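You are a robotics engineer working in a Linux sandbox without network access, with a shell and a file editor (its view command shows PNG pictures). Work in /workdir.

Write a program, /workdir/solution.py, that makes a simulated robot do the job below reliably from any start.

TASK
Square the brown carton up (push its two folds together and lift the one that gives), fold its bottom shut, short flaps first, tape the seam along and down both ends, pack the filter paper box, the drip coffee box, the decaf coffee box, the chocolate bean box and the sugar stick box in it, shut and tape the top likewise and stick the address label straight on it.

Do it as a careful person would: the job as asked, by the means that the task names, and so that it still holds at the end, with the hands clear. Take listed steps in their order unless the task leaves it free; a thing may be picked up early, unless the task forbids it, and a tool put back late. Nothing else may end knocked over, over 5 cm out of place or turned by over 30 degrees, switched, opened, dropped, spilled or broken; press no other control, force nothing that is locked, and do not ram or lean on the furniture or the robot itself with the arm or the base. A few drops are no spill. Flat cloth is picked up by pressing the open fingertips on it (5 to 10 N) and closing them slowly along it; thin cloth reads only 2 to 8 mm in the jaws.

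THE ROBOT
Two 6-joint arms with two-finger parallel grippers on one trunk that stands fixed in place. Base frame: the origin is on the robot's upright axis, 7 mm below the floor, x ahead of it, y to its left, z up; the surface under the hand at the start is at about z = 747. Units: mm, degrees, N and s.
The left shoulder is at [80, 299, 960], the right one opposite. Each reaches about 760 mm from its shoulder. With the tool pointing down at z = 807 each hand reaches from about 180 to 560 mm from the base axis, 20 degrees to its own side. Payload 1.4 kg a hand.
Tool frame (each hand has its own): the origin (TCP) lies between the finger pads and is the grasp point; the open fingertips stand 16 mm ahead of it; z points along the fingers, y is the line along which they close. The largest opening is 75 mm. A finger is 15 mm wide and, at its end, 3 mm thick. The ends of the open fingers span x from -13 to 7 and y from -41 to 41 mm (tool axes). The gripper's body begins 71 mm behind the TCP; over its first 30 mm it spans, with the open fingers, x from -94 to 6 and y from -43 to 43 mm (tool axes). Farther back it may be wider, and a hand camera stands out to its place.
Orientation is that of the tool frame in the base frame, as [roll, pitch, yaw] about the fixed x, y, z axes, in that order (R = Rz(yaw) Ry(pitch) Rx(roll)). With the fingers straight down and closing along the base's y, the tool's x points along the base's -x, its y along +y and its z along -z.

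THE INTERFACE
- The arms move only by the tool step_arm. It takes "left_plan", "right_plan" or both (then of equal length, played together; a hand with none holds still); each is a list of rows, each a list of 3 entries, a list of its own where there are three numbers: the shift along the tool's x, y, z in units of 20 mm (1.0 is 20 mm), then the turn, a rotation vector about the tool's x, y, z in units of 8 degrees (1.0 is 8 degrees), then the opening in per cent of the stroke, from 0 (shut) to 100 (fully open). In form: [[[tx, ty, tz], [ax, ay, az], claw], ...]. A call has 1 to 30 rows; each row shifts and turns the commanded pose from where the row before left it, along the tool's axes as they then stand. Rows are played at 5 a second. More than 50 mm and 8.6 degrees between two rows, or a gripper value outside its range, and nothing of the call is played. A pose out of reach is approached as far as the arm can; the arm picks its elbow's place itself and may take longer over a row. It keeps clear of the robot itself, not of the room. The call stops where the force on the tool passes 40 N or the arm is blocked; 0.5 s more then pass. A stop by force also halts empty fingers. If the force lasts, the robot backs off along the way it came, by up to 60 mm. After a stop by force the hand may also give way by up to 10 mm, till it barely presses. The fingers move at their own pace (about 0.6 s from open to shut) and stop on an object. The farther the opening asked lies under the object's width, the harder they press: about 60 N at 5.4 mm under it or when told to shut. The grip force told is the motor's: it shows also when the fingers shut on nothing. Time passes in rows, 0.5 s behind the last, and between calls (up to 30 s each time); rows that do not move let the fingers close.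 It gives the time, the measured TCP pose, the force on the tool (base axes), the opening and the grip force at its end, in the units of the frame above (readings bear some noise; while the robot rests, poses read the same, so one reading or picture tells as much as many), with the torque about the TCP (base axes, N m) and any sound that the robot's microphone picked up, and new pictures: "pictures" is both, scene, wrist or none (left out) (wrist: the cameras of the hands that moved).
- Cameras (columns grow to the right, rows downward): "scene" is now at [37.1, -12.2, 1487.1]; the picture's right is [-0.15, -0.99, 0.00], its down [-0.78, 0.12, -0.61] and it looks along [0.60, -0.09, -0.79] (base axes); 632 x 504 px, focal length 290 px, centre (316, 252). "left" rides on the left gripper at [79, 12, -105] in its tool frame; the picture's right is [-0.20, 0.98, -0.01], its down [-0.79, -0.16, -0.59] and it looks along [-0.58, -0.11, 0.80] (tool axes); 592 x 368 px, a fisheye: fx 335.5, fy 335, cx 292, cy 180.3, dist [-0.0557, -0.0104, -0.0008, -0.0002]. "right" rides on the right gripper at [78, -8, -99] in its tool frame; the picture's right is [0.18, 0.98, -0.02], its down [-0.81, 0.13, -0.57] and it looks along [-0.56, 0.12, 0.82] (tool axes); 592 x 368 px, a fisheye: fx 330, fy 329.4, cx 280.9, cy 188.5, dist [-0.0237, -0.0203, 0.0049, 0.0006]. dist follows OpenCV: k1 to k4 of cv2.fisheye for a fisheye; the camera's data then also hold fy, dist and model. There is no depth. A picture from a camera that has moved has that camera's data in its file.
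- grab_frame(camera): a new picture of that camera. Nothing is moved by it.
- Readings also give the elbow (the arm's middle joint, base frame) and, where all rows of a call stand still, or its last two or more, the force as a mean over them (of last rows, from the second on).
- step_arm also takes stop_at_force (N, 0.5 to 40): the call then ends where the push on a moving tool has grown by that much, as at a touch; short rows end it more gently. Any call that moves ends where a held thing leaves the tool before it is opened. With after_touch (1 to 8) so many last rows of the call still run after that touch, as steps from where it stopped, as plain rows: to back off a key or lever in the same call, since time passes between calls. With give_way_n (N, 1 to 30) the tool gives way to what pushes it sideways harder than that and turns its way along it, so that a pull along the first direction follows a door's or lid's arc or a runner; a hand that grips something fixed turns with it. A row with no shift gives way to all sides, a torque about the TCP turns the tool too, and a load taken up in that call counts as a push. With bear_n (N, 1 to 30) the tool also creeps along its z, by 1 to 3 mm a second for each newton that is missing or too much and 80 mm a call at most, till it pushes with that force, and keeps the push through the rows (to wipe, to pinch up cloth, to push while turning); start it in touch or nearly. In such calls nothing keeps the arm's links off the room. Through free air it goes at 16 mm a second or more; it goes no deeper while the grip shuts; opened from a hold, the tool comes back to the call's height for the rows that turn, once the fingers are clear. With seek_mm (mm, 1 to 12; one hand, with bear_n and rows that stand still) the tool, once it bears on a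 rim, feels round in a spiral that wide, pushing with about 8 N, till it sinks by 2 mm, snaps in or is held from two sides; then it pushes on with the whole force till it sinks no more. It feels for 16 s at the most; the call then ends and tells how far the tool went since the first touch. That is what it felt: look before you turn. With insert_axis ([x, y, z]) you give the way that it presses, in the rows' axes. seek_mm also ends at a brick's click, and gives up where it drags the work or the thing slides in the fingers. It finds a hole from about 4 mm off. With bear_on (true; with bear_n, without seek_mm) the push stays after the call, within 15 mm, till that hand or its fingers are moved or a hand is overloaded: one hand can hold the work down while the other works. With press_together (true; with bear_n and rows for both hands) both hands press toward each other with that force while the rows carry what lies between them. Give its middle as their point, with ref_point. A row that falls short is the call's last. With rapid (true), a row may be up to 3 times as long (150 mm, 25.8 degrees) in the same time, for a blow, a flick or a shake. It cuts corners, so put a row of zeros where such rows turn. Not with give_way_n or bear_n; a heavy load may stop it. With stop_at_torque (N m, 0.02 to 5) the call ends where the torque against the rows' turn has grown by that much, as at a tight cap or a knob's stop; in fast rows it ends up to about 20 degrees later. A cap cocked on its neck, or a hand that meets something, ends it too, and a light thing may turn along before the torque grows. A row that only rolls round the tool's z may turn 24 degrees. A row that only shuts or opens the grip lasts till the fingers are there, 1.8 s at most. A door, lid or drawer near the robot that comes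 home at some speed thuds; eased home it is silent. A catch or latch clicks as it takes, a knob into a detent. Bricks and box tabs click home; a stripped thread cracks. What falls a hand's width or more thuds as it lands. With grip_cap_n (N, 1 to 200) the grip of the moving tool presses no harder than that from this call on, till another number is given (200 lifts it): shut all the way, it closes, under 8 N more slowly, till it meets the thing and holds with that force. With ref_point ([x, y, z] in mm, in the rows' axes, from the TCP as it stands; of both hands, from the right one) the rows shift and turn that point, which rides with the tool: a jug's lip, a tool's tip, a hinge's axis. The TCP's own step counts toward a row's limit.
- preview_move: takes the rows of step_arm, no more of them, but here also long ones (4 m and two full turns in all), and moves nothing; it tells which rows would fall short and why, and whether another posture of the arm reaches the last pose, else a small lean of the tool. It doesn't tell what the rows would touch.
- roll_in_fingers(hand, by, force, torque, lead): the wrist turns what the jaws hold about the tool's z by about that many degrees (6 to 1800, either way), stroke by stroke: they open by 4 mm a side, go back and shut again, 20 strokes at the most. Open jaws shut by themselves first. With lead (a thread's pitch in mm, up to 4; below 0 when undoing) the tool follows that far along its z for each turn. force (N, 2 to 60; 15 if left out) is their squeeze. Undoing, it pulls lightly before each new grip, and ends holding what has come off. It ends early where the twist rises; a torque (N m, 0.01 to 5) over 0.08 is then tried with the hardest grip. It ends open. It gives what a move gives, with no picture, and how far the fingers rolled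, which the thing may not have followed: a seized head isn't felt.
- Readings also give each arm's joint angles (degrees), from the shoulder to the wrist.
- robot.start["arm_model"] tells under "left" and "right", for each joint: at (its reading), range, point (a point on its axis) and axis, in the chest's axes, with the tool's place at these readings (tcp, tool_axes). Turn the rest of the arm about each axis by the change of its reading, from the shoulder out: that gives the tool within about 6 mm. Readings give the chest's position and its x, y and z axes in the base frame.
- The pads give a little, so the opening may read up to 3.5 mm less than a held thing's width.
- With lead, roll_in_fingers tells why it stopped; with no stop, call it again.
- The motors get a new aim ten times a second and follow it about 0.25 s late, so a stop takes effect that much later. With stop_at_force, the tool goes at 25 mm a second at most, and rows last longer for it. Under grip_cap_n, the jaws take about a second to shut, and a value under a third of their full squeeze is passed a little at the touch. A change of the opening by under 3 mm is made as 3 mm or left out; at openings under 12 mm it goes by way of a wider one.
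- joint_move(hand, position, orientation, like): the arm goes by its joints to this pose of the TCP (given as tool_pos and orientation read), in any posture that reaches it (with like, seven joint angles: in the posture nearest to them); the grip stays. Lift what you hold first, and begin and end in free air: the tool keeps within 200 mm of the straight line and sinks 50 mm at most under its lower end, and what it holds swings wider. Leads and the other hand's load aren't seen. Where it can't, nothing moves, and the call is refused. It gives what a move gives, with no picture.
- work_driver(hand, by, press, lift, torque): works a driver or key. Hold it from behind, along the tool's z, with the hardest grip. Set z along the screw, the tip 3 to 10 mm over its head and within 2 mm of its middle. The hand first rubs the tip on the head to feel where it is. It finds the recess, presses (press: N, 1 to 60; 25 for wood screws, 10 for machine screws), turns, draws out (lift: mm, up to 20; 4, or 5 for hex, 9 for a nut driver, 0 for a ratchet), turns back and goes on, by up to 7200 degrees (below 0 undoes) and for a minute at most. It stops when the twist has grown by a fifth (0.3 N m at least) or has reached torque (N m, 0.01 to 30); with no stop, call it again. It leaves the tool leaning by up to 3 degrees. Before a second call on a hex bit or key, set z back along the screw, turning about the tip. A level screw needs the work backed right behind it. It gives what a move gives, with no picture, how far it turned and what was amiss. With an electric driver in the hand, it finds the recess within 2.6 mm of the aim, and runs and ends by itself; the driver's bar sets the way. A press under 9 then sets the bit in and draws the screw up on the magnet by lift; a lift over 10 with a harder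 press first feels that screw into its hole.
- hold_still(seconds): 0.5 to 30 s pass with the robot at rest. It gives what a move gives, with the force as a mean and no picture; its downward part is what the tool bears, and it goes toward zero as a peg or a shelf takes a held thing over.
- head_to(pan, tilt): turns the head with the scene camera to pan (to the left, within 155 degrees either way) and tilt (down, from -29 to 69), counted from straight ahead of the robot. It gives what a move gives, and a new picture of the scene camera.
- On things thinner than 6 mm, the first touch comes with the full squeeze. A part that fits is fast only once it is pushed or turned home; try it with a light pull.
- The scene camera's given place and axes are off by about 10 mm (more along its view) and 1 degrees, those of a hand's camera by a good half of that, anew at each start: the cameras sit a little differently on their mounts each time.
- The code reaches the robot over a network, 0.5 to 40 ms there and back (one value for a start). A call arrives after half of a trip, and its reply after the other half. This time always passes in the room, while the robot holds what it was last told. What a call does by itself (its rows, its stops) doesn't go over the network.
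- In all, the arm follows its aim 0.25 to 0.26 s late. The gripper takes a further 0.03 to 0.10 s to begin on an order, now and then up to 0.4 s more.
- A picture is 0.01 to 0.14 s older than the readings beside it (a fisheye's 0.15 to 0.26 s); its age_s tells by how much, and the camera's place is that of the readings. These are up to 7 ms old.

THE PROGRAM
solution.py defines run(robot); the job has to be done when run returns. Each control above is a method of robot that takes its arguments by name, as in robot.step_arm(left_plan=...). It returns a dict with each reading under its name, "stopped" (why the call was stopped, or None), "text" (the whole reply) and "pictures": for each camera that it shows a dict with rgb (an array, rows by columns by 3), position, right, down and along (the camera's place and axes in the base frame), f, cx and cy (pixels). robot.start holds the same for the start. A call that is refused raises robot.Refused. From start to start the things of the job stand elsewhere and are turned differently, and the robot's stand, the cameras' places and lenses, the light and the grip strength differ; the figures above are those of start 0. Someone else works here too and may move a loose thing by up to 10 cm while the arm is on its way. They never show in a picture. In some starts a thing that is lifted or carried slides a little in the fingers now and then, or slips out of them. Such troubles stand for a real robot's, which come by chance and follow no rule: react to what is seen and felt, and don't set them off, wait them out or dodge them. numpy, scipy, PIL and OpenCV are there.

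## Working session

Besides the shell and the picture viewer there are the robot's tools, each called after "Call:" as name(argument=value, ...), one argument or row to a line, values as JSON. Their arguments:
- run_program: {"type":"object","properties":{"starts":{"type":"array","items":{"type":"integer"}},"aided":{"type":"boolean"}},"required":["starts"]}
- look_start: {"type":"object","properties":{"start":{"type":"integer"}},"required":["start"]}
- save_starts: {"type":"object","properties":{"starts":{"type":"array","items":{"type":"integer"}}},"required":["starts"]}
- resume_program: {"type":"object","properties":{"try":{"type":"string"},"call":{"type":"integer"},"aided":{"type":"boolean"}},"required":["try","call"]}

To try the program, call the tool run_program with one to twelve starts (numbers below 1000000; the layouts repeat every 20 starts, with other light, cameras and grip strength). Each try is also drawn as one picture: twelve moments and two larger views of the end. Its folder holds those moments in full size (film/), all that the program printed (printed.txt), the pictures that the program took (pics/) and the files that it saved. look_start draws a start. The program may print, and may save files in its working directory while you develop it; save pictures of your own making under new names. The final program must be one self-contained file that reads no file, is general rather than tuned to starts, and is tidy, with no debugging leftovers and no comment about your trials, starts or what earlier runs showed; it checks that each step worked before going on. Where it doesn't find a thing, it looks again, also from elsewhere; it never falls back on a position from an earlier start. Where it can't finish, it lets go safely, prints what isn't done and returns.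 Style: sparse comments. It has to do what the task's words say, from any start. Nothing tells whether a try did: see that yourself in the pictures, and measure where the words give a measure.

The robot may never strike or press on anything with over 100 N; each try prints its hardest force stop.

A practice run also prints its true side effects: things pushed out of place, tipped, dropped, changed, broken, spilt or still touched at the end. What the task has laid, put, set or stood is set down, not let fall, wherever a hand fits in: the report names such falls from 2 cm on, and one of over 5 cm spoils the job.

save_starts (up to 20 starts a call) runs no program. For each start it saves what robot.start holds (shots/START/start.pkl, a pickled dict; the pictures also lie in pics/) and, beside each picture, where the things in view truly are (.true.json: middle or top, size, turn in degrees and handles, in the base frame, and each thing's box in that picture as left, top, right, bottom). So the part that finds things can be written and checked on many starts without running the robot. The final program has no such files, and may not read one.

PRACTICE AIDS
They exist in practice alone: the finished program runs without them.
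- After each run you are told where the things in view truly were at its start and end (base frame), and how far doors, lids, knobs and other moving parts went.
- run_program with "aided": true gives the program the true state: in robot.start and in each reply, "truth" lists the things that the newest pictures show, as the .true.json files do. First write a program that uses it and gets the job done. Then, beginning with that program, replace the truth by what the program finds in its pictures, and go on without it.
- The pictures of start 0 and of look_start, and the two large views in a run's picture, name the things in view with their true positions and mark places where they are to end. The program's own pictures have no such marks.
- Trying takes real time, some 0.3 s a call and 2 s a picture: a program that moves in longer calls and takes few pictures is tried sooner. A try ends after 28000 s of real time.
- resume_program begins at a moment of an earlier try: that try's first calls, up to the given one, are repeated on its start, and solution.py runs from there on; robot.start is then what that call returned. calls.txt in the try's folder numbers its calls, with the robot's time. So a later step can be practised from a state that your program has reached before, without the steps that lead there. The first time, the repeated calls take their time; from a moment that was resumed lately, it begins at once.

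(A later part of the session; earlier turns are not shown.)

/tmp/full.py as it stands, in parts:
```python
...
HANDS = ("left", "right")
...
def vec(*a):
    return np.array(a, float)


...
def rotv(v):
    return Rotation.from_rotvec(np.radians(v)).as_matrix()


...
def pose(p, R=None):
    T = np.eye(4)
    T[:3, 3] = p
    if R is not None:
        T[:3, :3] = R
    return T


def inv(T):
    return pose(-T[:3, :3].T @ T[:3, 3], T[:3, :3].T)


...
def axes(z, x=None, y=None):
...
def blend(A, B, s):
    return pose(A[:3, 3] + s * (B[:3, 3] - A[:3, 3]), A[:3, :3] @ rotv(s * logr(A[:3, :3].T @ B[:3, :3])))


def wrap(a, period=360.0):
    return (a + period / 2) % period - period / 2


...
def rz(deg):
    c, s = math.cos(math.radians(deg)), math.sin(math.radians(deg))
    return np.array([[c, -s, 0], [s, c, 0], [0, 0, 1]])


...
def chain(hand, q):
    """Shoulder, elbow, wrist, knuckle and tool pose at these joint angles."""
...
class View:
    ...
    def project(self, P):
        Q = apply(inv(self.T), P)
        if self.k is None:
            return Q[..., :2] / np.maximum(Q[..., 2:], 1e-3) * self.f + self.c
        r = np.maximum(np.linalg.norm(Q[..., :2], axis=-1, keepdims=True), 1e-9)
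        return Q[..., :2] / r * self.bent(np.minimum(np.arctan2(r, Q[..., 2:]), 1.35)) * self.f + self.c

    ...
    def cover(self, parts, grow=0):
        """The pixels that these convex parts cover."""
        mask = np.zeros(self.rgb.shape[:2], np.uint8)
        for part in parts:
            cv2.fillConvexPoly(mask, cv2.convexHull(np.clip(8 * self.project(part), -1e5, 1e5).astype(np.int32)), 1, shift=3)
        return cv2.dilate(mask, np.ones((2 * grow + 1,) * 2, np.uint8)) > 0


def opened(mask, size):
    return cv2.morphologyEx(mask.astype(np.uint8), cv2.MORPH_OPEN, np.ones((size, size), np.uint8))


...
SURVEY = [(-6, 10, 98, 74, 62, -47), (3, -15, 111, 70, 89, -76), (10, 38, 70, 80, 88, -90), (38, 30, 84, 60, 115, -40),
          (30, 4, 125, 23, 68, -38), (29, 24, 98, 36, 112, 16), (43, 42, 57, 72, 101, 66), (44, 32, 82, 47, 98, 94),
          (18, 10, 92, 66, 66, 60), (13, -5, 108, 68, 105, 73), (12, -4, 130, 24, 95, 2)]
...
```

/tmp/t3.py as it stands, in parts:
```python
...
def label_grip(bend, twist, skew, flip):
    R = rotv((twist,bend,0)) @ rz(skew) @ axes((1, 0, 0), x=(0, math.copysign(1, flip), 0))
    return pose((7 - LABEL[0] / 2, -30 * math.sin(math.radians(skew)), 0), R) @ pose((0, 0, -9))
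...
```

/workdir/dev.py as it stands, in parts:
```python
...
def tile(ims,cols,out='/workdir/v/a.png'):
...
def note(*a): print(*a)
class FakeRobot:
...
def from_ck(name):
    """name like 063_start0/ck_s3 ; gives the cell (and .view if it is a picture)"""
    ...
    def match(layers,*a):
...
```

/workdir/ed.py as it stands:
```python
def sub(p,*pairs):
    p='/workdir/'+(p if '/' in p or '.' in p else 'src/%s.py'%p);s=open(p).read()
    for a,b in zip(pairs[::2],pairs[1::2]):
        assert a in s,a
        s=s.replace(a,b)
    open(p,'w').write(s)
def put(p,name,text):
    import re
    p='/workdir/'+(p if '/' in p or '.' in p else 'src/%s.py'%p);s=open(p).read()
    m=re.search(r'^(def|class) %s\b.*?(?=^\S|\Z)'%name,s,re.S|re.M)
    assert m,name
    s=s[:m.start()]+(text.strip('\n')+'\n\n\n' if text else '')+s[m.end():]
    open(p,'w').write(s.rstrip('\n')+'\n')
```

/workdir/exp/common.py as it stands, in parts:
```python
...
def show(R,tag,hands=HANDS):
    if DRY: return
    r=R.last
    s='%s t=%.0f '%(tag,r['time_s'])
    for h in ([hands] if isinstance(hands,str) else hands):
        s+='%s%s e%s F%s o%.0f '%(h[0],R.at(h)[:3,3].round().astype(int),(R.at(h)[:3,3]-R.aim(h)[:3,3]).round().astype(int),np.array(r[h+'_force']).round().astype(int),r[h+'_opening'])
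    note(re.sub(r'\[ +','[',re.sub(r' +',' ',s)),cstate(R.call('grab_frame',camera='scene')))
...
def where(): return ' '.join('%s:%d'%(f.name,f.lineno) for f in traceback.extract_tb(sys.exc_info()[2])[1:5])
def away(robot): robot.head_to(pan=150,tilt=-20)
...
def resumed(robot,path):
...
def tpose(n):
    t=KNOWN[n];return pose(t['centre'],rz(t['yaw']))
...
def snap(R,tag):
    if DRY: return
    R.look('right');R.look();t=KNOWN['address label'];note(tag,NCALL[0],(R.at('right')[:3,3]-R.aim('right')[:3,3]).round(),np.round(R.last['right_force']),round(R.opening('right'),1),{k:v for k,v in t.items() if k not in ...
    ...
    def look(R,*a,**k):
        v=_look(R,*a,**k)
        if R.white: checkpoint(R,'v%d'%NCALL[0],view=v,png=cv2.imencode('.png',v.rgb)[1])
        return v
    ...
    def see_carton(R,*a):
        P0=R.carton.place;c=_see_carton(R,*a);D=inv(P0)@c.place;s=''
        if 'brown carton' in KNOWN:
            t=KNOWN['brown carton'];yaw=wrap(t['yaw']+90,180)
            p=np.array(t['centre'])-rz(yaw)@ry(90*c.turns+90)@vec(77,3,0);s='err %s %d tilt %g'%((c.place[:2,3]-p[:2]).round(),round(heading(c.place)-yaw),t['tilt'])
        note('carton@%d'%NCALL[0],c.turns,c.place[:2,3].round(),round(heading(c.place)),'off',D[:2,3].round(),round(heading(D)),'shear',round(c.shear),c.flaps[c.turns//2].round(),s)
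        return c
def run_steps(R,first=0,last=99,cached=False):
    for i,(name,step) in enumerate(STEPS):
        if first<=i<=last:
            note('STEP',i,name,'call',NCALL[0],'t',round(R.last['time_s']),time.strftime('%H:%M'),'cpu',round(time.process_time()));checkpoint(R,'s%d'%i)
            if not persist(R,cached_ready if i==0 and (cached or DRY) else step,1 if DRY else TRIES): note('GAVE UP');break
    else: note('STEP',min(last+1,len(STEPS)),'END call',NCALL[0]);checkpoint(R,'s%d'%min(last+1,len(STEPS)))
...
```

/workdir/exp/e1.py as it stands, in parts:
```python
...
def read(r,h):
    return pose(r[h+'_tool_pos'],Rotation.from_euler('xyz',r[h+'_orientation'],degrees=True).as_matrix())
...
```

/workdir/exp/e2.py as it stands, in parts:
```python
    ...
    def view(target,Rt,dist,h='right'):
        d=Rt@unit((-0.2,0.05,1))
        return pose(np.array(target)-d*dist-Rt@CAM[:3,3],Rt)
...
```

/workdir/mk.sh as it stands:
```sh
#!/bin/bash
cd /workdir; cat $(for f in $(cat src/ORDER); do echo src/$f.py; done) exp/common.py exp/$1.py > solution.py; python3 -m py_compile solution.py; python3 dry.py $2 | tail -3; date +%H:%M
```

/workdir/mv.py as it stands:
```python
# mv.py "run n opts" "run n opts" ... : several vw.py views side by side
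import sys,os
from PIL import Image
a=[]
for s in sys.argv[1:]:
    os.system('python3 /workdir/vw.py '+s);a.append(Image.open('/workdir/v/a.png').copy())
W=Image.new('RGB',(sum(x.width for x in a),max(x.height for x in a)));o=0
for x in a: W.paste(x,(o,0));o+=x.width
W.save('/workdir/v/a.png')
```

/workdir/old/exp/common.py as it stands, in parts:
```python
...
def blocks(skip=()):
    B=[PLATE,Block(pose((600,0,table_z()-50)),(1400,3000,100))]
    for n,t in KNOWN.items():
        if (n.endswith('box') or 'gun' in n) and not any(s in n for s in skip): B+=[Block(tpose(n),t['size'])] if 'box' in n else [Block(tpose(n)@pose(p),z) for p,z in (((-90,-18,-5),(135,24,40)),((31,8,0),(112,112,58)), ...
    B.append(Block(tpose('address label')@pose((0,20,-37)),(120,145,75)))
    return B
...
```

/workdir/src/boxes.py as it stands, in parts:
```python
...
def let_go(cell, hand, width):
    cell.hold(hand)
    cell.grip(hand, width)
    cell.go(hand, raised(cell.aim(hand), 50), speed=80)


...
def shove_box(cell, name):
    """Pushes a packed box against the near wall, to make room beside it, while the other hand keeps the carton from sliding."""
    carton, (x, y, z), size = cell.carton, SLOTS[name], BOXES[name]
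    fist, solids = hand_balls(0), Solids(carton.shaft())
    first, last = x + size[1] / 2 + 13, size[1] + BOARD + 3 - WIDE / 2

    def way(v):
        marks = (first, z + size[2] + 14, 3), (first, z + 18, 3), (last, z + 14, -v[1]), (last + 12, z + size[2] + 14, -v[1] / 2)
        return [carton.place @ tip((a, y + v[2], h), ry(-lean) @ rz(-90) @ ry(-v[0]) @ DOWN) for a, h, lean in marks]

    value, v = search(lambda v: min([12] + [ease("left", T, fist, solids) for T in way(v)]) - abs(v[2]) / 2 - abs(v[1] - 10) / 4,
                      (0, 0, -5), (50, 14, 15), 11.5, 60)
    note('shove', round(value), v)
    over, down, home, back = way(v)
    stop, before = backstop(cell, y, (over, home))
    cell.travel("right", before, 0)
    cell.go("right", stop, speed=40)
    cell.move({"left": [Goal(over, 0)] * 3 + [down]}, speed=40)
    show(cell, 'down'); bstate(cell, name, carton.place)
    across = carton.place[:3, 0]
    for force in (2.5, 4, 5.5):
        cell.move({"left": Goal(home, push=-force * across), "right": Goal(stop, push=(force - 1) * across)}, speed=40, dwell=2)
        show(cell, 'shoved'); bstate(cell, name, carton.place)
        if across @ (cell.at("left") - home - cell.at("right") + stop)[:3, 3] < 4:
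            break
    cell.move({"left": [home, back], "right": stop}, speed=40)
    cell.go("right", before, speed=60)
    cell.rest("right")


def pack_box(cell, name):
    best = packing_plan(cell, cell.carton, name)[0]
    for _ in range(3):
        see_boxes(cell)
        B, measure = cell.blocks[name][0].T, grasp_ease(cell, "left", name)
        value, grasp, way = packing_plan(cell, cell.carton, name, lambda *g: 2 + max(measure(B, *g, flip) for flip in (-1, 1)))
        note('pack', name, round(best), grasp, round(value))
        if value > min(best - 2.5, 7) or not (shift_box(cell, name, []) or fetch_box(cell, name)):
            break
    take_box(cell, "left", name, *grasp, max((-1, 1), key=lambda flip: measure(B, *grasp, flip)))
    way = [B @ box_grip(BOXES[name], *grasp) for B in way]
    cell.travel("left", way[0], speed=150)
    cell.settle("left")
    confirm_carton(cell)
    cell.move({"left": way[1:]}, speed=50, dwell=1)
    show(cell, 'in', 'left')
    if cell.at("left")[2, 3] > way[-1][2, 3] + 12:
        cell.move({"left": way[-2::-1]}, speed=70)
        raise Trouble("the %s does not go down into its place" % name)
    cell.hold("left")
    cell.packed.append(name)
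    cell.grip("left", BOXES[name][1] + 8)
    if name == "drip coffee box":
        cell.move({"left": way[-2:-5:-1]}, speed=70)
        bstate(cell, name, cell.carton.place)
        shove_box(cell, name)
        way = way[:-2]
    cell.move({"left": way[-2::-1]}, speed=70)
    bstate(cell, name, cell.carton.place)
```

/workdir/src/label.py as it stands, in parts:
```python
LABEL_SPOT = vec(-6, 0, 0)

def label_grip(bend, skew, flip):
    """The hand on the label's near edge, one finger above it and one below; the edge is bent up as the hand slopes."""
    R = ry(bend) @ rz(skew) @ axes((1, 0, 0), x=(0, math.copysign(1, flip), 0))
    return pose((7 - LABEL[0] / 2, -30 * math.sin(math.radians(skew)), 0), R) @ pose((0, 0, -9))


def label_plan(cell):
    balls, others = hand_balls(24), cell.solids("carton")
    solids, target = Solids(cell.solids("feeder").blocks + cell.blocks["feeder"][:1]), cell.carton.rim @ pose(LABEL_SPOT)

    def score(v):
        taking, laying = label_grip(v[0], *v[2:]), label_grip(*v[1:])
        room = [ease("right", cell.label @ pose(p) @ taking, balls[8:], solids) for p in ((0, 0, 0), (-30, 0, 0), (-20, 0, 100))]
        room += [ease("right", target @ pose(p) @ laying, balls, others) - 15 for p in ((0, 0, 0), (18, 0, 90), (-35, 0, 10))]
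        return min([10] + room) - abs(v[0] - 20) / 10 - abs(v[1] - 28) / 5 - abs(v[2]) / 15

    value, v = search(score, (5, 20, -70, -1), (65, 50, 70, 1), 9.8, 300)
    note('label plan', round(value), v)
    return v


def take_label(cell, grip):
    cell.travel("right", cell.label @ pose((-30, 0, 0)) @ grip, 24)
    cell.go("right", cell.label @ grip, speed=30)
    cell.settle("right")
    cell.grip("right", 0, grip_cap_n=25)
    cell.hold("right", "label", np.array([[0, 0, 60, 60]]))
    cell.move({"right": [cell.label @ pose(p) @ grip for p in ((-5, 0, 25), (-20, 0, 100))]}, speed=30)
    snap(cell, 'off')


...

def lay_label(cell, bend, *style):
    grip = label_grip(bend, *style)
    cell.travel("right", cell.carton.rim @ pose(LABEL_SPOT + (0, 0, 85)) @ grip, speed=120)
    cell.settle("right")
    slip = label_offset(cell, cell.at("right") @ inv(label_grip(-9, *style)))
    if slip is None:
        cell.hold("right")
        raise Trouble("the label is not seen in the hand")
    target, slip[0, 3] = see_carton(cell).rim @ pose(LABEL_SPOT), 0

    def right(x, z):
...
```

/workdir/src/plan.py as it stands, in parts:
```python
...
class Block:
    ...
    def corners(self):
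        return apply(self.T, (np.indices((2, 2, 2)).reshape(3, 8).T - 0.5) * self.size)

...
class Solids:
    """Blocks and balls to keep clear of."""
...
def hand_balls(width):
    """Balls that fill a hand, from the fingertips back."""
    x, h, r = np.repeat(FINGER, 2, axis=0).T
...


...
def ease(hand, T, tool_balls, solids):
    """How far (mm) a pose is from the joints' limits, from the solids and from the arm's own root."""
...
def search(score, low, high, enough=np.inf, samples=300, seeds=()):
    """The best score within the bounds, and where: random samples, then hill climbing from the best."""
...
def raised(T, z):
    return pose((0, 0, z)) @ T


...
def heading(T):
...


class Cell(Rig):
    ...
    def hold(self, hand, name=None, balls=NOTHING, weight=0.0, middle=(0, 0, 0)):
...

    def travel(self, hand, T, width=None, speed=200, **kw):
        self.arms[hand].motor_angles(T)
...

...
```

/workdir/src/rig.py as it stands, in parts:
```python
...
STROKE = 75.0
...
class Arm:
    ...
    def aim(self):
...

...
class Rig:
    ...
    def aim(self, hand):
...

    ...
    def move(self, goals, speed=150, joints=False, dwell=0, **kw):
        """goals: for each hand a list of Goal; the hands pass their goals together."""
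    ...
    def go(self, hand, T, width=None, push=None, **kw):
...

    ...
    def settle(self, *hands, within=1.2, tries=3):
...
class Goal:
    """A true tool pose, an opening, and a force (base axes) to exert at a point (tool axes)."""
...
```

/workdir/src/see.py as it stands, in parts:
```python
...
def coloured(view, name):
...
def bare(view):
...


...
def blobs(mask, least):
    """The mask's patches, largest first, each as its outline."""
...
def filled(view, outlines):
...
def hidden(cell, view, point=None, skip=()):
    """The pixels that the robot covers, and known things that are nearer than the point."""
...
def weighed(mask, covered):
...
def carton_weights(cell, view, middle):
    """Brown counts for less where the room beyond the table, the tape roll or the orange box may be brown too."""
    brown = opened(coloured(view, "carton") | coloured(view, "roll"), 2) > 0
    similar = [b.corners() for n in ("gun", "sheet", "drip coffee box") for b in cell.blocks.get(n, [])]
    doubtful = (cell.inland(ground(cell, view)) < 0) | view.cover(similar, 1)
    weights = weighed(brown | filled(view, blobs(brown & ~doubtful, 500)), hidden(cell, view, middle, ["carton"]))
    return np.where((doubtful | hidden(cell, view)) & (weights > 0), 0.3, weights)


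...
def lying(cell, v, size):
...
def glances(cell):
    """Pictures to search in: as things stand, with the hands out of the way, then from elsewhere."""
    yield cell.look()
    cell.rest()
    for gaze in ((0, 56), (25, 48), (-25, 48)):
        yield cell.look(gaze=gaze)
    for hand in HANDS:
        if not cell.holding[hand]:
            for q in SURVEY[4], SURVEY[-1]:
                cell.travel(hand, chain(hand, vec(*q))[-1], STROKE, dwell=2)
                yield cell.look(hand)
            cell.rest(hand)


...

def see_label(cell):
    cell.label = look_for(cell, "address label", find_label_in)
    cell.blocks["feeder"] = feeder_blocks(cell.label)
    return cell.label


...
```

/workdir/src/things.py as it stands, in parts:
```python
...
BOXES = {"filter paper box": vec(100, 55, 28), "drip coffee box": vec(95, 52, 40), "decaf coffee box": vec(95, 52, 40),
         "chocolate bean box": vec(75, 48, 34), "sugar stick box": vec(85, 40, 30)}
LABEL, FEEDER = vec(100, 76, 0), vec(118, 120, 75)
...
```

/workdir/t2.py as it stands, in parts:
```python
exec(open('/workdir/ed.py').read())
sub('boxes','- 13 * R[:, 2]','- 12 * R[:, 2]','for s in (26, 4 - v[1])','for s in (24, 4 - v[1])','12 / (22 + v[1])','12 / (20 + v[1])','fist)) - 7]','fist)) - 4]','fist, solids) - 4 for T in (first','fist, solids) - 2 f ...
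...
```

```bash
cd /workdir && ls runs/075_start4/pics | grep "^1[12].*png" | paste -s; python3 - <<'E'
from PIL import Image
import numpy as np
ims=[Image.open('/workdir/runs/075_start4/pics/%s_scene.png'%n).convert('RGB').crop((90,110,400,350)).resize((496,384),Image.BICUBIC) for n in ('119','127')]
Image.fromarray(np.hstack([np.array(i) for i in ims])).save('/workdir/v/a.png')
E
```

```text
110_scene.png	114_scene.png	116_scene.png	121_scene.png	122_scene.png	123_scene.png	124_scene.png	125_scene.png	126_scene.png	127_scene.pngTraceback (most recent call last):
  File "<stdin>", line 3, in <module>
    fp = builtins.open(filename, "rb")
FileNotFoundError: [Errno 2] No such file or directory: '/workdir/runs/075_start4/pics/119_scene.png'
```

View /workdir/v/a.png

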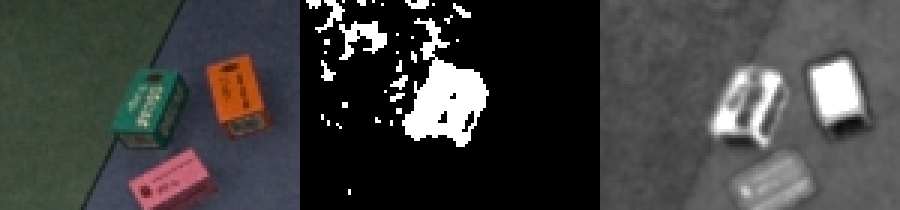

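```bash
cd /workdir && python3 - <<'E'
from PIL import Image
import numpy as np
ims=[Image.open('/workdir/runs/075_start4/pics/%s_scene.png'%n).convert('RGB').crop((90,130,400,370)).resize((496,384),Image.BICUBIC) for n in ('116','121')]
Image.fromarray(np.hstack([np.array(i) for i in ims])).save('/workdir/v/a.png')
E
```

```text
(no output)
```

View /workdir/v/a.png

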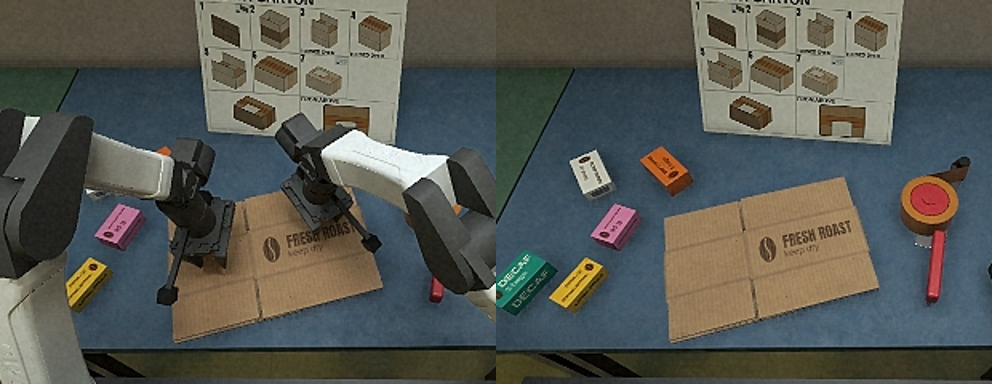

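```bash
cd /workdir && cat > /tmp/e.py <<'E'
exec(open('/workdir/ed.py').read())
put('label','label_grip','''def label_grip(bend, skew, flip, twist=0):
    """The hand on the label's near edge, one finger above it and one below; the edge is bent up as the hand slopes."""
    R = rotv((twist, bend, 0)) @ rz(skew) @ axes((1, 0, 0), x=(0, math.copysign(1, flip), 0))
    return pose((7 - LABEL[0] / 2, -30 * math.sin(math.radians(skew)), 0), R) @ pose((0, 0, -9))
''')
put('label','label_plan','''def peeling_way(label, bend, skew, flip, twist):
    return [label @ pose(p) @ label_grip(bend, skew, flip, twist) for p in (-28 * rz(skew)[:, 0], (0, 0, 0), (-3, 0, 25), (0, 0, 100))]


def laying_ease(cell, bend, *style):
    target, balls, solids = cell.carton.rim @ pose(LABEL_SPOT), hand_balls(12), cell.solids("carton")
    room = [ease("right", target @ pose(p) @ label_grip(bend, *style), balls, solids) for p in ((0, 0, 0), (18, 0, 90), (-35, 0, 10))]
    return min(20, *room) - abs(bend - 28) / 5


def label_plan(cell):
    balls, solids = hand_balls(24)[8:], Solids(cell.solids("feeder").blocks + cell.blocks["feeder"][:1])

    def score(v):
        room, slope = [ease("right", T, balls, solids) for T in peeling_way(cell.label, *v[:4])], math.hypot(v[0], v[3])
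        return min(laying_ease(cell, v[4], *v[1:3]) - 10, *room) - np.abs(v[:4] - (20, 0, 0, 0)) @ (0.1, 0.06, 0, 0.15) - 3 * max(slope - 42, 0)

    value, v = search(score, (0, -75, -1, -25, 20), (42, 75, 1, 25, 50), 9.8, 200, [(15, 65, 1, -15, 28), (35, 0, -1, 0, 28)])
    note('label plan', round(value), v)
    cell.label_style = v[1:3]
    return peeling_way(cell.label, *v[:4])
''')
put('label','take_label','''def take_label(cell):
    see_label(cell)
    see_carton(cell)
    way = label_plan(cell)
    cell.travel("right", way[0], 24)
    cell.settle("right")
    cell.go("right", way[1], speed=30)
    cell.settle("right")
    cell.grip("right", 0, grip_cap_n=25)
    cell.hold("right", "label", np.array([[0, 0, 60, 60]]))
    cell.move({"right": way[2:]}, speed=30)
    snap(cell, 'off')
''')
sub('label','''def lay_label(cell, bend, *style):
    grip = label_grip(bend, *style)
''','''def lay_label(cell, *style):
    grip = label_grip(max(range(20, 51, 4), key=lambda bend: laying_ease(cell, bend, *style)), *style)
''','''            see_label(cell)
            see_carton(cell)
            bend, *cell.label_style = label_plan(cell)
            take_label(cell, label_grip(bend, *cell.label_style[1:]))
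''','''            take_label(cell)
''')
sub('see','''    weights = weighed(brown | filled(view, blobs(brown & ~doubtful, 500)), hidden(cell, view, middle, ["carton"]))
''','''    covered = hidden(cell, view, middle, ["carton"]) | (coloured(view, "sheet") & (cell.holding["right"] == "label"))
    weights = weighed(brown | filled(view, blobs(brown & ~doubtful, 500)), covered)
''','''            for q in SURVEY[4], SURVEY[-1]:
                cell.travel(hand, chain(hand, vec(*q))[-1], STROKE, dwell=2)
                yield cell.look(hand)
''','''            for T in (chain(hand, vec(*q))[-1] for q in (SURVEY[4], SURVEY[-1])):
                if ease(hand, T, hand_balls(STROKE), cell.solids(beside=hand)) > 15:
                    cell.travel(hand, T, STROKE, dwell=2)
                    yield cell.look(hand)
''')
sub('boxes','''    cell.go(hand, raised(cell.aim(hand), 50), speed=80)''','''    cell.go(hand, raised(cell.aim(hand), 50), speed=80, grip_cap_n=200)''',
'''        cell.move({"left": way[-2:-5:-1]}, speed=70)
''','''        cell.move({"left": way[-2:-5:-1]}, speed=70)
        cell.grip("left", 0, grip_cap_n=200)
''','''        way = way[:-2]
    cell.move({"left": way[-2::-1]}, speed=70)''','''        way = way[:-2]
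    cell.move({"left": way[-2::-1]}, speed=70, grip_cap_n=200)''',
'''    cell.move({"left": [Goal(over, 0)] * 3 + [down]}, speed=40)''','''    cell.move({"left": [over, down]}, speed=40)''',
'x + size[1] / 2 + 13','x + size[1] / 2 + 16')
E
python3 /tmp/e.py; grep -n "grip_cap" src/*.py | cut -c1-150
cat > exp/x1.py <<'E'
_tog=together
def together(cell,stages,**kw):
    if len(stages)==4 and kw=={'speed':40}:
        prev={h:Goal(cell.aim(h),0,cell.arms[h].push[:3]) for h in HANDS}
        for s in stages:
            for f in (0.34,0.67,1):
                _tog(cell,[{h:Goal(blend(prev[h].T,s[h].T,f),0,(prev[h].push+f*(s[h].push-prev[h].push))[:3]) for h in HANDS}],**kw);show(cell,'s')
            prev=s
        return
    return _tog(cell,stages,**kw)
def run(robot):
    cell,_=resumed(robot,'/workdir/runs/075_start4/ck_s2.pkl')
    try: run_steps(cell,2,2)
    except Exception: note('CRASH',traceback.format_exc()[-900:])
    away(robot)
TRIES=1
E
./mk.sh x1 4
```

```text
src/boxes.py:81:    cell.grip(hand, 0, grip_cap_n=SQUEEZE[name])
src/boxes.py:94:    cell.go(hand, raised(cell.aim(hand), 50), speed=80, grip_cap_n=200)
src/boxes.py:282:        cell.grip("left", 0, grip_cap_n=200)
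src/boxes.py:286:    cell.move({"left": way[-2::-1]}, speed=70, grip_cap_n=200)
src/label.py:43:    cell.grip("right", 0, grip_cap_n=25)
src/tape.py:15:    cell.grip(hand, 0, grip_cap_n=200)
STEP 3 END call 129
STEP 3 END call 129
dry ok
08:37
```

Call:
resume_program(
  try="075_start4",
  call=101,
  aided=true,
)

```text
start 4: the program ran to its end; ended at 236 s after 54 calls; force stops 0; side effects: none; picture: runs/076_start4/film.png
truly, at the start (base frame, mm): brown carton middle [341.0, 190.0, 732.0], turned -76.0 degrees; filter paper box middle [581.0, 535.0, 745.0], turned -145.0 degrees; brown carton inside top [297.0, 180.0, 809.0], turned -76.0 degrees; drip coffee box middle [589.0, 383.0, 751.0], turned 47.0 degrees; decaf coffee box middle [331.0, 420.0, 751.0], turned 13.0 degrees; chocolate bean box middle [456.0, 446.0, 748.0], turned -18.0 degrees; sugar stick box middle [461.0, 378.0, 746.0], turned 176.0 degrees; address label middle [306.0, -327.0, 806.0], turned -80.0 degrees; brown carton back bottom flap middle [291.0, 23.0, 742.0], turned to 0.0 degrees (shut 90.0, open 0.0); brown carton back wall middle [377.0, 45.0, 742.0], turned to 178.0 degrees (shut 90.0, open 0.0); brown carton front bottom flap middle [254.0, 169.0, 732.0], turned to 0.0 degrees (shut 90.0, open 0.0); brown carton back top flap middle [463.0, 66.0, 742.0], turned to 0.0 degrees (shut 90.0, open 0.0); brown carton left bottom flap middle [250.0, 204.0, 739.0], turned to 0.0 degrees (shut 90.0, open 0.0); brown carton left wall middle [332.0, 224.0, 739.0], turned to 2.0 degrees (shut 90.0, open 0.0); red tape gun middle [466.0, -151.0, 760.0], turned -11.0 degrees; brown carton front top flap middle [427.0, 212.0, 732.0], turned to 0.0 degrees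 (shut 90.0, open 0.0)
truly, at the end (base frame, mm): brown carton middle [424.0, 115.0, 732.0], turned -75.0 degrees; filter paper box middle [581.0, 535.0, 745.0], turned -145.0 degrees; brown carton inside top [381.0, 104.0, 809.0], turned -75.0 degrees; decaf coffee box middle [341.0, 578.0, 751.0], turned -26.0 degrees; chocolate bean box middle [456.0, 446.0, 748.0], turned -18.0 degrees; sugar stick box middle [340.0, 476.0, 746.0], turned 154.0 degrees; address label middle [306.0, -327.0, 806.0], turned -80.0 degrees; label feeder middle [338.0, -322.0, 768.0], turned -80.0 degrees; roast sample tin middle [417.0, -635.0, 762.0], turned -89.0 degrees; brown carton left bottom flap middle [312.0, 204.0, 809.0], turned to -0.0 degrees (shut 90.0, open 0.0); brown carton left wall middle [394.0, 227.0, 809.0], turned to 92.5 degrees (shut 90.0, open 0.0); roast sample tin middle [418.0, -710.0, 762.0], turned -89.0 degrees; brown carton left top flap middle [476.0, 249.0, 809.0], turned to 0.1 degrees (shut 90.0, open 0.0); riser knob middle [507.0, -629.0, 740.0], turned -89.0 degrees; brown carton back bottom flap middle [336.0, 99.0, 886.0], turned to -0.0 degrees (shut 90.0, open 0.0); brown carton back wall middle [422.0, 122.0, 886.0], turned to 87.5 degrees (shut 90.0, open 0.0)
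truly, parts that move: brown carton back bottom flap turns from 90 (shut) to 0 (open) degrees: 0 at the start, 0 to 0 on the way, -0 at the end; brown carton back wall turns from 90 (shut) to 0 (open) degrees: 178 at the start, 45 to 178 on the way, 87.5 at the end; brown carton front bottom flap turns from 90 (shut) to 0 (open) degrees: 0 at the start, 0 to 0.1 on the way, 0.1 at the end; brown carton back top flap turns from 90 (shut) to 0 (open) degrees: 0 at the start, 0 to 0 on the way, -0 at the end; brown carton left bottom flap turns from 90 (shut) to 0 (open) degrees: 0 at the start, 0 to 0 on the way, -0 at the end; brown carton left wall turns from 90 (shut) to 0 (open) degrees: 2 at the start, 2 to 135 on the way, 92.5 at the end; brown carton front top flap turns from 90 (shut) to 0 (open) degrees: 0 at the start, 0 to 0 on the way, 0 at the end; brown carton left top flap turns from 90 (shut) to 0 (open) degrees: 0 at the start, 0 to 0.1 on the way, 0.1 at the end
```

```bash
cd /workdir && ./lg 076 4 | cut -c1-170
```

```text
STEP 2 square the carton call 101 t 162 08:40 cpu 0
left []
square 14 [-137 0 10 -3 -35 15 39 0]
open t=185 l[355 338 745] e[-1 -3 2] F[-4 13 1] o0 r[460 -20 766] e[-1 3 -6] F[6 -14 0] o0 C[395 226 738] y-74 t3 bw=178 
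open t=187 l[356 335 746] e[0 -5 3] F[-7 23 -2] o0 r[460 -12 773] e[-1 11 2] F[6 -24 4] o0 C[395 227 732] y-74 t0 bw=167 
open t=190 l[351 335 746] e[-5 -5 1] F[-4 11 -2] o0 r[461 14 835] e[6 19 14] F[4 -13 9] o0 C[396 226 733] y-71 t0 bw=140 
 span -22.020363782550703
s t=190 l[357 332 746] e[-2 3 0] F[-3 14 1] o0 r[461 9 836] e[5 17 5] F[5 -9 6] o0 C[399 221 733] y-72 t0 bw=140 
s t=192 l[362 321 746] e[-1 3 0] F[-2 10 0] o0 r[459 5 847] e[2 17 6] F[5 -6 5] o0 C[403 210 733] y-73 t0 bw=134 
s t=192 l[365 309 746] e[-1 2 -1] F[-2 11 -2] o0 r[459 -1 854] e[2 13 3] F[2 -7 6] o0 C[405 197 733] y-73 t0 bw=130 
s t=194 l[368 297 746] e[-1 0 -1] F[-1 9 -2] o0 r[460 -3 864] e[2 12 5] F[5 -2 5] o0 C[409 184 733] y-73 t0 bw=124 
s t=194 l[370 286 746] e[-2 0 -1] F[-1 6 -2] o0 r[459 -3 871] e[2 13 4] F[3 -2 7] o0 C[412 173 734] y-73 t1 bw=119 
s t=195 l[373 273 746] e[-2 -1 -1] F[-1 6 -3] o0 r[458 -4 877] e[0 13 3] F[1 -6 6] o0 C[414 160 734] y-73 t1 bw=113 
s t=196 l[376 262 746] e[-2 -1 0] F[-1 5 -2] o0 r[457 -4 882] e[1 12 3] F[2 -2 6] o0 C[417 149 734] y-73 t1 bw=108 
s t=197 l[380 252 746] e[-2 -1 -1] F[0 5 -2] o0 r[456 -3 886] e[0 12 2] F[1 -2 5] o0 C[421 137 734] y-73 t1 bw=103 
s t=198 l[382 240 747] e[-2 -2 0] F[-1 3 -2] o0 r[455 -3 889] e[-1 12 1] F[3 1 5] o0 C[423 125 735] y-73 t1 bw=97 
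s t=199 l[384 228 746] e[-4 -2 -1] F[-2 3 0] o0 r[454 -1 891] e[-1 12 1] F[2 2 5] o0 C[425 113 734] y-73 t1 bw=92 
s t=200 l[388 216 746] e[-3 -3 -1] F[-1 2 0] o0 r[452 1 891] e[-2 12 0] F[1 -2 0] o0 C[429 101 735] y-73 t1 bw=86 
s t=201 l[393 204 747] e[-2 -5 0] F[-2 3 0] o0 r[450 3 891] e[-4 13 -1] F[0 -2 0] o0 C[432 88 736] y-74 t1 bw=80 
over t=221 r[415 97 838] e[-6 5 -7] F[0 -2 3] o0 C[424 115 732] y-75 t0 bw=45 
STEP 3 END call 154
```

```bash
cd /workdir && for s in 2 7 4; do ./lg 075 $s 4 4 | grep -v "^flap\|^long" | sed 's/l\[.*C\[/C[/' | cut -c1-130; done
```

```text
STEP 4 fold the bottom call 184 t 332 07:57 cpu 51
carton@185 1 [459 109] 5 off [0 0] 0 shear -9 [4 10] err [2 10] -2
short t=353 C[391 87 857] y-79 t90 bw=84 lbf=35 rbf=31 
carton@198 1 [465 107] 8 off [5 -2] 3 shear -8 [30 10] err [4 9] -3
TROUBLE the carton has gone askew fold_bottom:1671
carton@201 1 [464 107] 10 off [-1 -1] 2 shear -6 [30 9] err [3 8] -1
moved t=388 C[380 91 857] y-83 t90 bw=77 lbf=17 rbf=15 
carton@217 1 [460 116] 5 off [0 1] 0 shear -10 [30 9] err [3 12] -2
moved t=419 C[381 97 857] y-82 t90 bw=82 lbf=17 rbf=15 
carton@232 1 [462 117] 4 off [2 2] -1 shear -11 [30 10] err [3 13] -4
moved t=451 C[382 92 857] y-79 t90 bw=83 lbf=17 rbf=15 
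carton@247 1 [460 111] 8 off [0 -4] 3 shear -7 [30 7] err [2 8] -2
short t=485 C[389 93 857] y-79 t90 bw=84 lbf=39 rbf=34 
carton@260 1 [466 112] 10 off [6 -1] 2 shear -6 [30 8] err [3 7] -1
short t=521 C[393 97 857] y-78 t90 bw=91 fbf=-4 lbf=166 rbf=169 
carton@273 1 [472 109] 12 off [5 -4] 2 shear 0 [90 7] err [4 -2] 0
carton@274 1 [472 109] 12 off [0 0] 0 shear 0 [90 6] err [4 -2] 0
moved t=557 C[381 103 857] y-82 t90 bw=88 lbf=99 rbf=101 
carton@290 1 [461 112] 7 off [1 -3] 2 shear 0 [90 6] err [3 1] 0
STEP 4 fold the bottom call 154 t 296 07:57 cpu 54
carton@155 1 [457 112] 7 off [0 0] -1 shear -10 [2 5] err [-2 16] 0
moved t=316 C[384 91 860] y-82 t90 bw=80 
carton@171 1 [459 115] 6 off [-1 0] 1 shear -10 [2 5] err [-2 14] -2
moved t=350 C[387 88 860] y-83 t90 bw=76 
carton@187 1 [460 116] 7 off [0 1] 2 shear -10 [2 4] err [-2 14] -1
moved t=384 C[386 86 860] y-84 t90 bw=75 
carton@203 1 [459 115] 5 off [-1 1] 0 shear -10 [2 4] err [-1 14] -2
short t=419 C[394 90 860] y-80 t90 bw=83 lbf=31 rbf=31 
carton@216 1 [465 114] 8 off [6 -2] 2 shear -9 [26 3] err [-1 12] -2
TROUBLE the carton has gone askew fold_bottom:1671
carton@219 1 [465 114] 8 off [0 0] 0 shear -9 [30 3] err [-1 12] -2
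moved t=453 C[383 96 860] y-83 t90 bw=82 lbf=15 rbf=15 
carton@234 1 [459 116] 4 off [-1 1] -1 shear -10 [30 2] err [-1 14] -3
moved t=487 C[386 92 860] y-81 t90 bw=82 lbf=15 rbf=15 
carton@250 1 [460 113] 7 off [0 -2] 2 shear -10 [30 2] err [-2 13] -2
moved t=520 C[386 92 860] y-82 t90 bw=81 lbf=15 rbf=15 
carton@266 1 [459 115] 5 off [-1 0] 0 shear -12 [30 1] err [-3 15] -2
short t=554 C[393 93 860] y-80 t90 bw=83 lbf=37 rbf=33 
carton@278 1 [464 115] 8 off [5 0] 3 shear -9 [26 1] err [-2 13] -1
TROUBLE the carton has gone askew fold_bottom:1671
carton@281 1 [464 115] 7 off [0 0] 0 shear -9 [27 2] err [-2 13] -2
moved t=588 C[385 95 860] y-83 t90 bw=82 lbf=19 rbf=16 
carton@296 1 [460 116] 5 off [0 1] 0 shear -10 [27 2] err [-2 14] -2
moved t=622 C[385 95 860] y-83 t90 bw=82 lbf=19 rbf=16 
carton@312 1 [461 116] 4 off [1 1] -1 shear -11 [30 2] err [-2 15] -3
moved t=656 C[386 91 860] y-81 t90 bw=83 lbf=19 rbf=16 
carton@328 1 [460 113] 7 off [0 -2] 2 shear -9 [30 1] err [-2 12] -2
short t=689 C[390 93 860] y-79 t90 bw=85 lbf=41 rbf=35 
carton@340 1 [464 114] 9 off [4 1] 3 shear -7 [30 2] err [-2 10] -2
short t=726 C[392 97 860] y-79 t90 bw=92 fbf=-4 lbf=166 rbf=168 
carton@353 1 [469 111] 11 off [4 -4] 1 shear 0 [90 1] err [-1 1] 0
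carton@354 1 [468 112] 10 off [0 0] 0 shear 0 [90 1] err [-1 1] -1
moved t=759 C[386 102 860] y-84 t90 bw=88 lbf=99 rbf=100 
carton@369 1 [462 111] 7 off [2 -4] 2 shear 0 [90 1] err [-1 5] 2
STEP 4 fold the bottom call 195 t 360 07:58 cpu 57
carton@196 1 [458 108] 5 off [-1 -1] 0 shear -7 [3 6] err [0 10] -1
short t=380 C[389 88 857] y-81 t90 bw=86 lbf=35 rbf=33 
carton@207 1 [463 103] 8 off [4 -6] 2 shear -3 [20 7] err [3 6] 0
short t=415 C[388 90 857] y-81 t90 bw=91 fbf=-3 lbf=167 rbf=168 
carton@218 1 [467 98] 6 off [4 -5] -2 shear 0 [90 4] err [1 -2] -3
carton@219 1 [467 97] 6 off [0 0] 1 shear 0 [90 4] err [1 -3] -3
moved t=449 C[384 106 859] y-82 t90 bw=91 lbf=99 rbf=100 
carton@234 1 [462 113] 5 off [2 -2] 0 shear 0 [90 5] err [3 -1] -3
```

```bash
cd /workdir && for s in 2 7 15; do echo == $s; ./lg 075 $s 7 7 | grep -v "^stop\|^shove\|^down\|^in \|^carton" | cut -c1-110 | paste -s -d'|'; done
```

```text
== 2
STEP 7 pack the boxes call 484 t 939 08:07 cpu 88|pack filter 6 [37.6 -7.9] 5| hover 0.0 0.88| filte [-2 1 -3] 1| filte [-4 57 23] 90 tilt 2 |pack drip 9 [14.7 41] 9| hover 0.0 0.93| drip [3 2 -5] -1 tilt 2 | drip [-19 -58 29] 89 tilt 2 | drip [-12 -57 40] -86 tilt 55 | drip [-52 -56 33] -81| drip [-52 -56 33] -81|pack decaf 8 [12 39] 8| hover 0.1 0.7|TROUBLE the decaf is not where it was pack_boxes:2347 pack_box:2162 take_box:1972 confirm_box:1276|pack decaf 8 [12 39] 8| hover 0.06 0.68|TROUBLE the left hand missed the decaf pack_boxes:2347 pack_box:2162 take_box:1979|pack decaf 8 [12.1 39.1] 8| hover 0.02 0.68| decaf [-3 -1 -5] 3 tilt 1 | decaf [13 -51 27] -90|pack chocolate 9 [9.2 -16.8] 9| hover 0.01 0.83| choco [-2 -1 -5] 1| choco [-4 47 52] -90|pack sugar 11 [11.3 40.1] 11| hover 0.01 0.87| sugar [-2 -1 -6] -1 tilt 1 | sugar [11 -43 62] 89
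== 7
STEP 7 pack the boxes call 554 t 1126 08:10 cpu 100|pack filter 6 [39 26.8] -52|shift filter left 18 [-22 23 0 5 -1 0 390 380 -25]| hover 0.01 0.34| filte [-2 -2 -5] 2 tilt 7 | filte [0 0 -1] -1|pack filter 6 [39 -8.3] 6| hover 0.0 0.96| filte [3 0 0] -2| filte [-2 52 22] 88 tilt 2 |pack drip 8 [36.5 32.5] -45|fetch drip -22 -4 [1.2 29.3 -49 22.4 106.7] [618 118] 16| hover 1.0 0.0|TROUBLE the drip is not where it was pack_boxes:2347 pack_box:2160 fetch_box:2080 confirm_box:1276|pack drip 8 [36.5 33.3] -44|fetch drip -28 -34 [4 6.1 6.3 18.8 110.2] [600 148] 36| hover 0.0 0.0|TROUBLE the drip is not where it was pack_boxes:2347 pack_box:2162 take_box:1972 confirm_box:1276|pack drip 8 [12.3 39.1] 8| hover 0.0 0.91| drip [3 -3 -1] 0 tilt 1 | drip [-18 -59 27] -89 tilt 1 | drip [-6 -56 36] -78 tilt 79 | drip [-49 -60 33] -80| drip [-49 -60 33] -80|pack decaf 8 [9.7 37.5] 8| hover 0.02 0.73| decaf [-1 -2 -3] -1| decaf [13 -54 27] 88|pack chocolate 9 [26.2 -10.9] 9| hover 0.0 0.78| choco [1 0 1] 0| choco [2 49 52] 90|pack sugar 11 [-9.3 48] -11|shift sugar left 15 [-26 48 -1 -5 -1 0 490 580 -25]| hover 0.06 0.72| sugar [2 0 2] 0 tilt 5 | sugar [4 2 -1] -1|pack sugar 11 [11.5 40.4] 11| hover 0.0 0.73| sugar [-1 -2 0] -1| sugar [14 -48 62] 90
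== 15
STEP 7 pack the boxes call 444 t 866 08:06 cpu 92|pack filter 7 [39 -8.8] 7| hover 0.0 0.92| filte [2 -1 0] 0| filte [-2 53 22] 89 tilt 2 |pack drip 9 [15 40.9] 9| hover 0.0 1.0| drip [1 -2 -1] -2 tilt 1 | drip [-17 -61 28] 89 tilt 2 | drip [-20 -61 27] 90 tilt 1 | drip [-51 -60 27] -89| drip [-51 -60 27] -89|pack decaf 8 [11.8 38.8] 8| hover 0.01 0.73| decaf [-2 -3 -1] 0 tilt 2 | decaf [16 -54 26] 88|pack chocolate 10 [2.8 -18.9] 10| hover 0.0 0.96| choco [0 -3 -1] 0| choco [0 47 51] -90|pack sugar 11 [11.5 40.4] 11| hover 0.12 0.82|TROUBLE the sugar is not where it was pack_boxes:2347 pack_box:2162 take_box:1972 confirm_box:1276|pack sugar 11 [11.5 40.4] 11| hover 0.14 0.81| sugar [2 0 1] 1| sugar [13 -49 61] -89
```

```bash
cd /workdir && python3 vw.py 075_start7 from=554 | cut -c1-260; python3 vw.py 075_start2 from=484 | cut -c1-260; cat vw.py | cut -c1-200
```

```text
555 556 561l 572 577l 586 593 594 598l 601 602 607l 609 610 614l 624 646 647 649l 659 666 667 672l 681 688 689 694l 705 710l 720 728 732 745 749 758 762 808 811 823 824 826r 838l 839 849r 850 854 900r 901 910l 911 923 924 931r 932 937 938 939 941 942r 944 953r
485 486 490l 500 507 508 512l 521 542 543 548l 551 552 557l 563 564 567l 577 584 585 589l 598 605 606 609l 618 625 629 641 644 654 658 702 705 717 718 720r 731l 732 742r 743 747 795r 796 806l 807 819 820 828r 829 835 836 837 839 841 849 850 851 853 855 863 864
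# vw.py run_startS n1 n2 ... [z=zoom] [c=x,y,z] [s=w,h] [cols=] : checkpoint views with known blocks drawn
exec(open('/workdir/dev.py').read())
run=sys.argv[1];kw=dict(a.split('=') for a in sys.argv[2:] if '=' in a);ns=[int(a) for a in sys.argv[2:] if '=' not in a]
L=sorted(int(f.split('_v')[1][:-4]) for f in glob.glob(f'/workdir/runs/{run}/ck_v*.pkl'))
if not ns: print(*['%d%s'%(n,{'scene':''}.get(k:=from_ck(f'{run}/ck_v{n}').view.camera,k[0])) for n in L if n>=int(kw.get('from',0))])
ims=[]
for n in ns:
    n=min(L,key=lambda m:abs(m-n));c=from_ck(f'{run}/ck_v{n}');v=c.view;W=np.array(eval(kw.get('s','400,300')))
    z=float(kw.get('z',1.6)) if v.camera=='scene' else W[0]/592
    P=v.project(vec(*eval(kw.get('c','470,150,800')))) if v.camera=='scene' else vec(296,184)
    if v.camera!='scene': z=-z
    A=np.array([[z,0,W[0]/2-z*P[0]],[0,z,W[1]/2-z*P[1]]])
    im=cv2.warpAffine((255*(v.rgb/255.)**0.75).astype(np.uint8),A,tuple(W),flags=cv2.INTER_CUBIC)
    if kw.get('draw','1')=='1':
        parts=[b.corners() for k,g in c.blocks.items() if k not in('trunk','table','carton') for b in g]+(c.carton.parts()[:1] if c.carton else [b.corners() for b in c.blocks.get('carton',[])])
        for p in parts:
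            if apply(inv(v.T),p)[:,2].min()>20: cv2.polylines(im,[cv2.convexHull((v.project(p)*z+A[:,2]).round().astype(np.int32))],True,(0,255,0))
    cv2.putText(im,str(n),(3,12),0,.4,(255,255,0));ims.append(im)
if ims: tile(ims,int(kw.get('cols',3)))
```

```bash
cd /workdir && python3 mv.py "075_start7 594 c=500,330,780 z=1.7 s=480,300" "075_start2 552 557 c=500,400,780 z=1.9 s=420,300"
```

```text
(no output)
```

View /workdir/v/a.png

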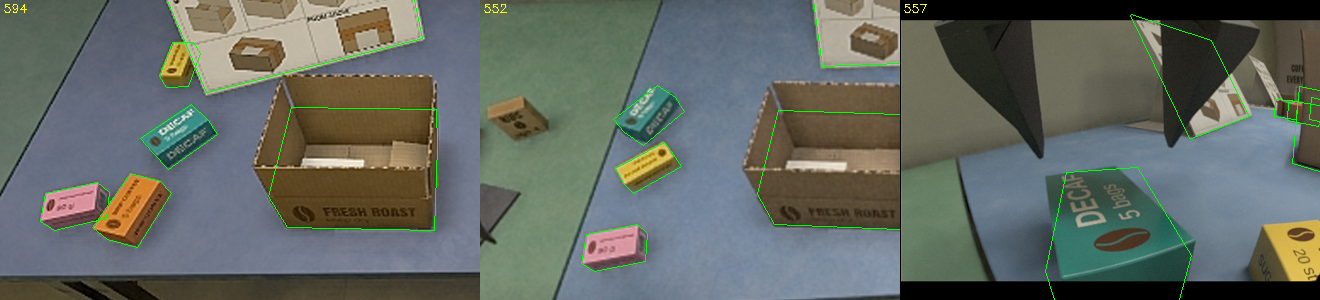

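```bash
cd /workdir && cat > /tmp/t4.py <<'E'
exec(open('/workdir/dev.py').read())
def refine(cell,view,name):
    box=cell.blocks[name][0]
    own = coloured(view, name) & view.cover([Block(box.T, box.size + (50, 50, 0)).corners()])
    own = filled(view, [cv2.convexHull(np.vstack(o))] if (o:=blobs(opened(own,3),300)) else [])
    weights = np.where(own, 1.0, np.where(bare(view), -1.0, np.where(hidden(cell, view),0,-0.15)))
    return match([(view, weights, lambda v: [lying(cell, v, box.size).corners()])], (*box.T[:2, 3], heading(box.T)), (15, 15, 20), 20)
from_ck('')
IM=[]
for run in sys.argv[1:]:
  for n in sorted(int(f.split('_v')[1][:-4]) for f in glob.glob(f'/workdir/runs/{run}/ck_v*.pkl')):
    c=from_ck(f'{run}/ck_v{n}');v=c.view
    if v.camera=='scene' or any(c.holding.values()): continue
    T=chain(v.camera,v.hands[v.camera][0])[-1]
    near=[(np.linalg.norm(c.blocks[k][0].T[:3,3]-T[:3,3]),k) for k in BOXES if k in c.blocks]
    if not near or min(near)[0]>100: continue
    name=min(near)[1];B=c.blocks[name][0].T
    u,q,w=refine(c,v,name);N=lying(c,u,c.blocks[name][0].size)
    f=lambda A:np.r_[(inv(tpose(name))@A)[:2,3],wrap(heading(inv(tpose(name))@A),180)].round().astype(int)
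    print(run[-2:],n,name[:5],'head',f(B),'hand',f(N.T),round(q,2),round(w))
    if np.abs(f(B)-f(N.T)).max()>4:
        im=v.rgb.copy()
        for b,col in ((c.blocks[name][0],(0,255,0)),(N,(255,0,0))): cv2.polylines(im,[cv2.convexHull(v.project(b.corners()).round().astype(np.int32))],True,col,2)
        IM.append(cv2.resize(im[::-1,::-1],None,fx=.4,fy=.4,interpolation=cv2.INTER_AREA))
tile(IM[:15],5)
E
python3 /tmp/t4.py 075_start2 075_start7 075_start15 075_start4 | sed 's/  */ /g; s/\[ /[/g' | paste - - 
```

```text
t2 65 choco head [-1 0 -1] hand [-2 0 0] 1.0 14240	t2 81 sugar head [-3 1 1] hand [-5 -1 0] 0.95 12099
t2 97 filte head [1 2 0] hand [3 2 -1] 0.98 19800	t2 114 decaf head [-1 -2 -2] hand [0 -2 -1] 1.0 21921
t2 490 filte head [-2 1 1] hand [-2 0 0] 1.0 22357	t2 512 drip head [0 -2 1] hand [2 -1 0] 0.99 25133
t2 548 decaf head [-1 -7 -16] hand [6 0 0] 1.0 24971	t2 557 decaf head [1 -5 -13] hand [2 0 -1] 0.99 24628
t2 567 decaf head [2 -3 -6] hand [1 0 0] 0.95 21953	t2 589 choco head [1 1 -1] hand [1 -2 -1] 1.0 15008
t2 609 sugar head [-2 2 -2] hand [0 -1 -1] 0.99 16591	t7 64 drip head [1 1 0] hand [1 0 0] 1.0 16952
t7 100 sugar head [0 2 1] hand [-1 3 -1] 1.0 29270	t7 561 filte head [1 3 1] hand [7 4 1] 0.86 9957
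t7 577 filte head [0 1 1] hand [-3 -1 1] 1.0 19436	t7 598 drip head [275 -278 38] hand [308 -366 -76] 0.0 0
t7 607 drip head [269 -279 47] hand [174 -301 64] 0.0 0	t7 614 drip head [0 2 -1] hand [-2 3 -1] 0.97 16834
t7 649 decaf head [-1 0 1] hand [0 2 -1] 0.95 17345	t7 672 choco head [-2 0 0] hand [-2 0 0] 1.0 13909
t7 694 sugar head [-1 2 2] hand [-7 -1 0] 0.93 9694	t7 710 sugar head [-1 0 1] hand [-2 1 0] 0.99 12338
15 64 sugar head [1 0 0] hand [-1 -1 0] 0.98 10019	15 80 decaf head [1 3 0] hand [-3 3 -1] 0.99 11797
15 106 choco head [1 0 -2] hand [1 -2 2] 0.9 7776	15 113 choco head [2 0 -1] hand [4 -1 0] 1.0 11544
15 129 drip head [0 -3 0] hand [0 -4 -1] 0.89 33256	15 138 drip head [-1 -2 1] hand [0 2 0] 0.99 11815
15 451 filte head [-2 1 0] hand [-2 1 0] 1.0 13784	15 474 drip head [-2 2 2] hand [0 2 0] 0.99 11797
15 509 decaf head [1 2 0] hand [-3 2 0] 0.97 11601	15 531 choco head [-1 -1 1] hand [0 -3 0] 1.0 12410
15 553 sugar head [1 0 -2] hand [28 11 34] 0.98 11716	15 562 sugar head [1 -1 -1] hand [27 9 35] 0.98 12098
t4 64 decaf head [1 2 0] hand [1 3 0] 1.0 13473	t4 80 sugar head [0 -1 0] hand [-1 -2 0] 0.97 6366
t4 433 filte head [1 -1 0] hand [4 -3 1] 0.84 7285	t4 449 filte head [-1 0 1] hand [1 -2 -1] 1.0 15494
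t4 467 filte head [0 -1 0] hand [1 -1 0] 1.0 15355	t4 489 drip head [-2 0 -2] hand [0 3 0] 0.99 17091
t4 524 decaf head [0 -1 1] hand [-1 2 0] 0.99 17102	t4 545 choco head [0 0 0] hand [-1 1 0] 1.0 9657
t4 567 sugar head [2 1 1] hand [-3 -2 0] 0.91 8541	
```

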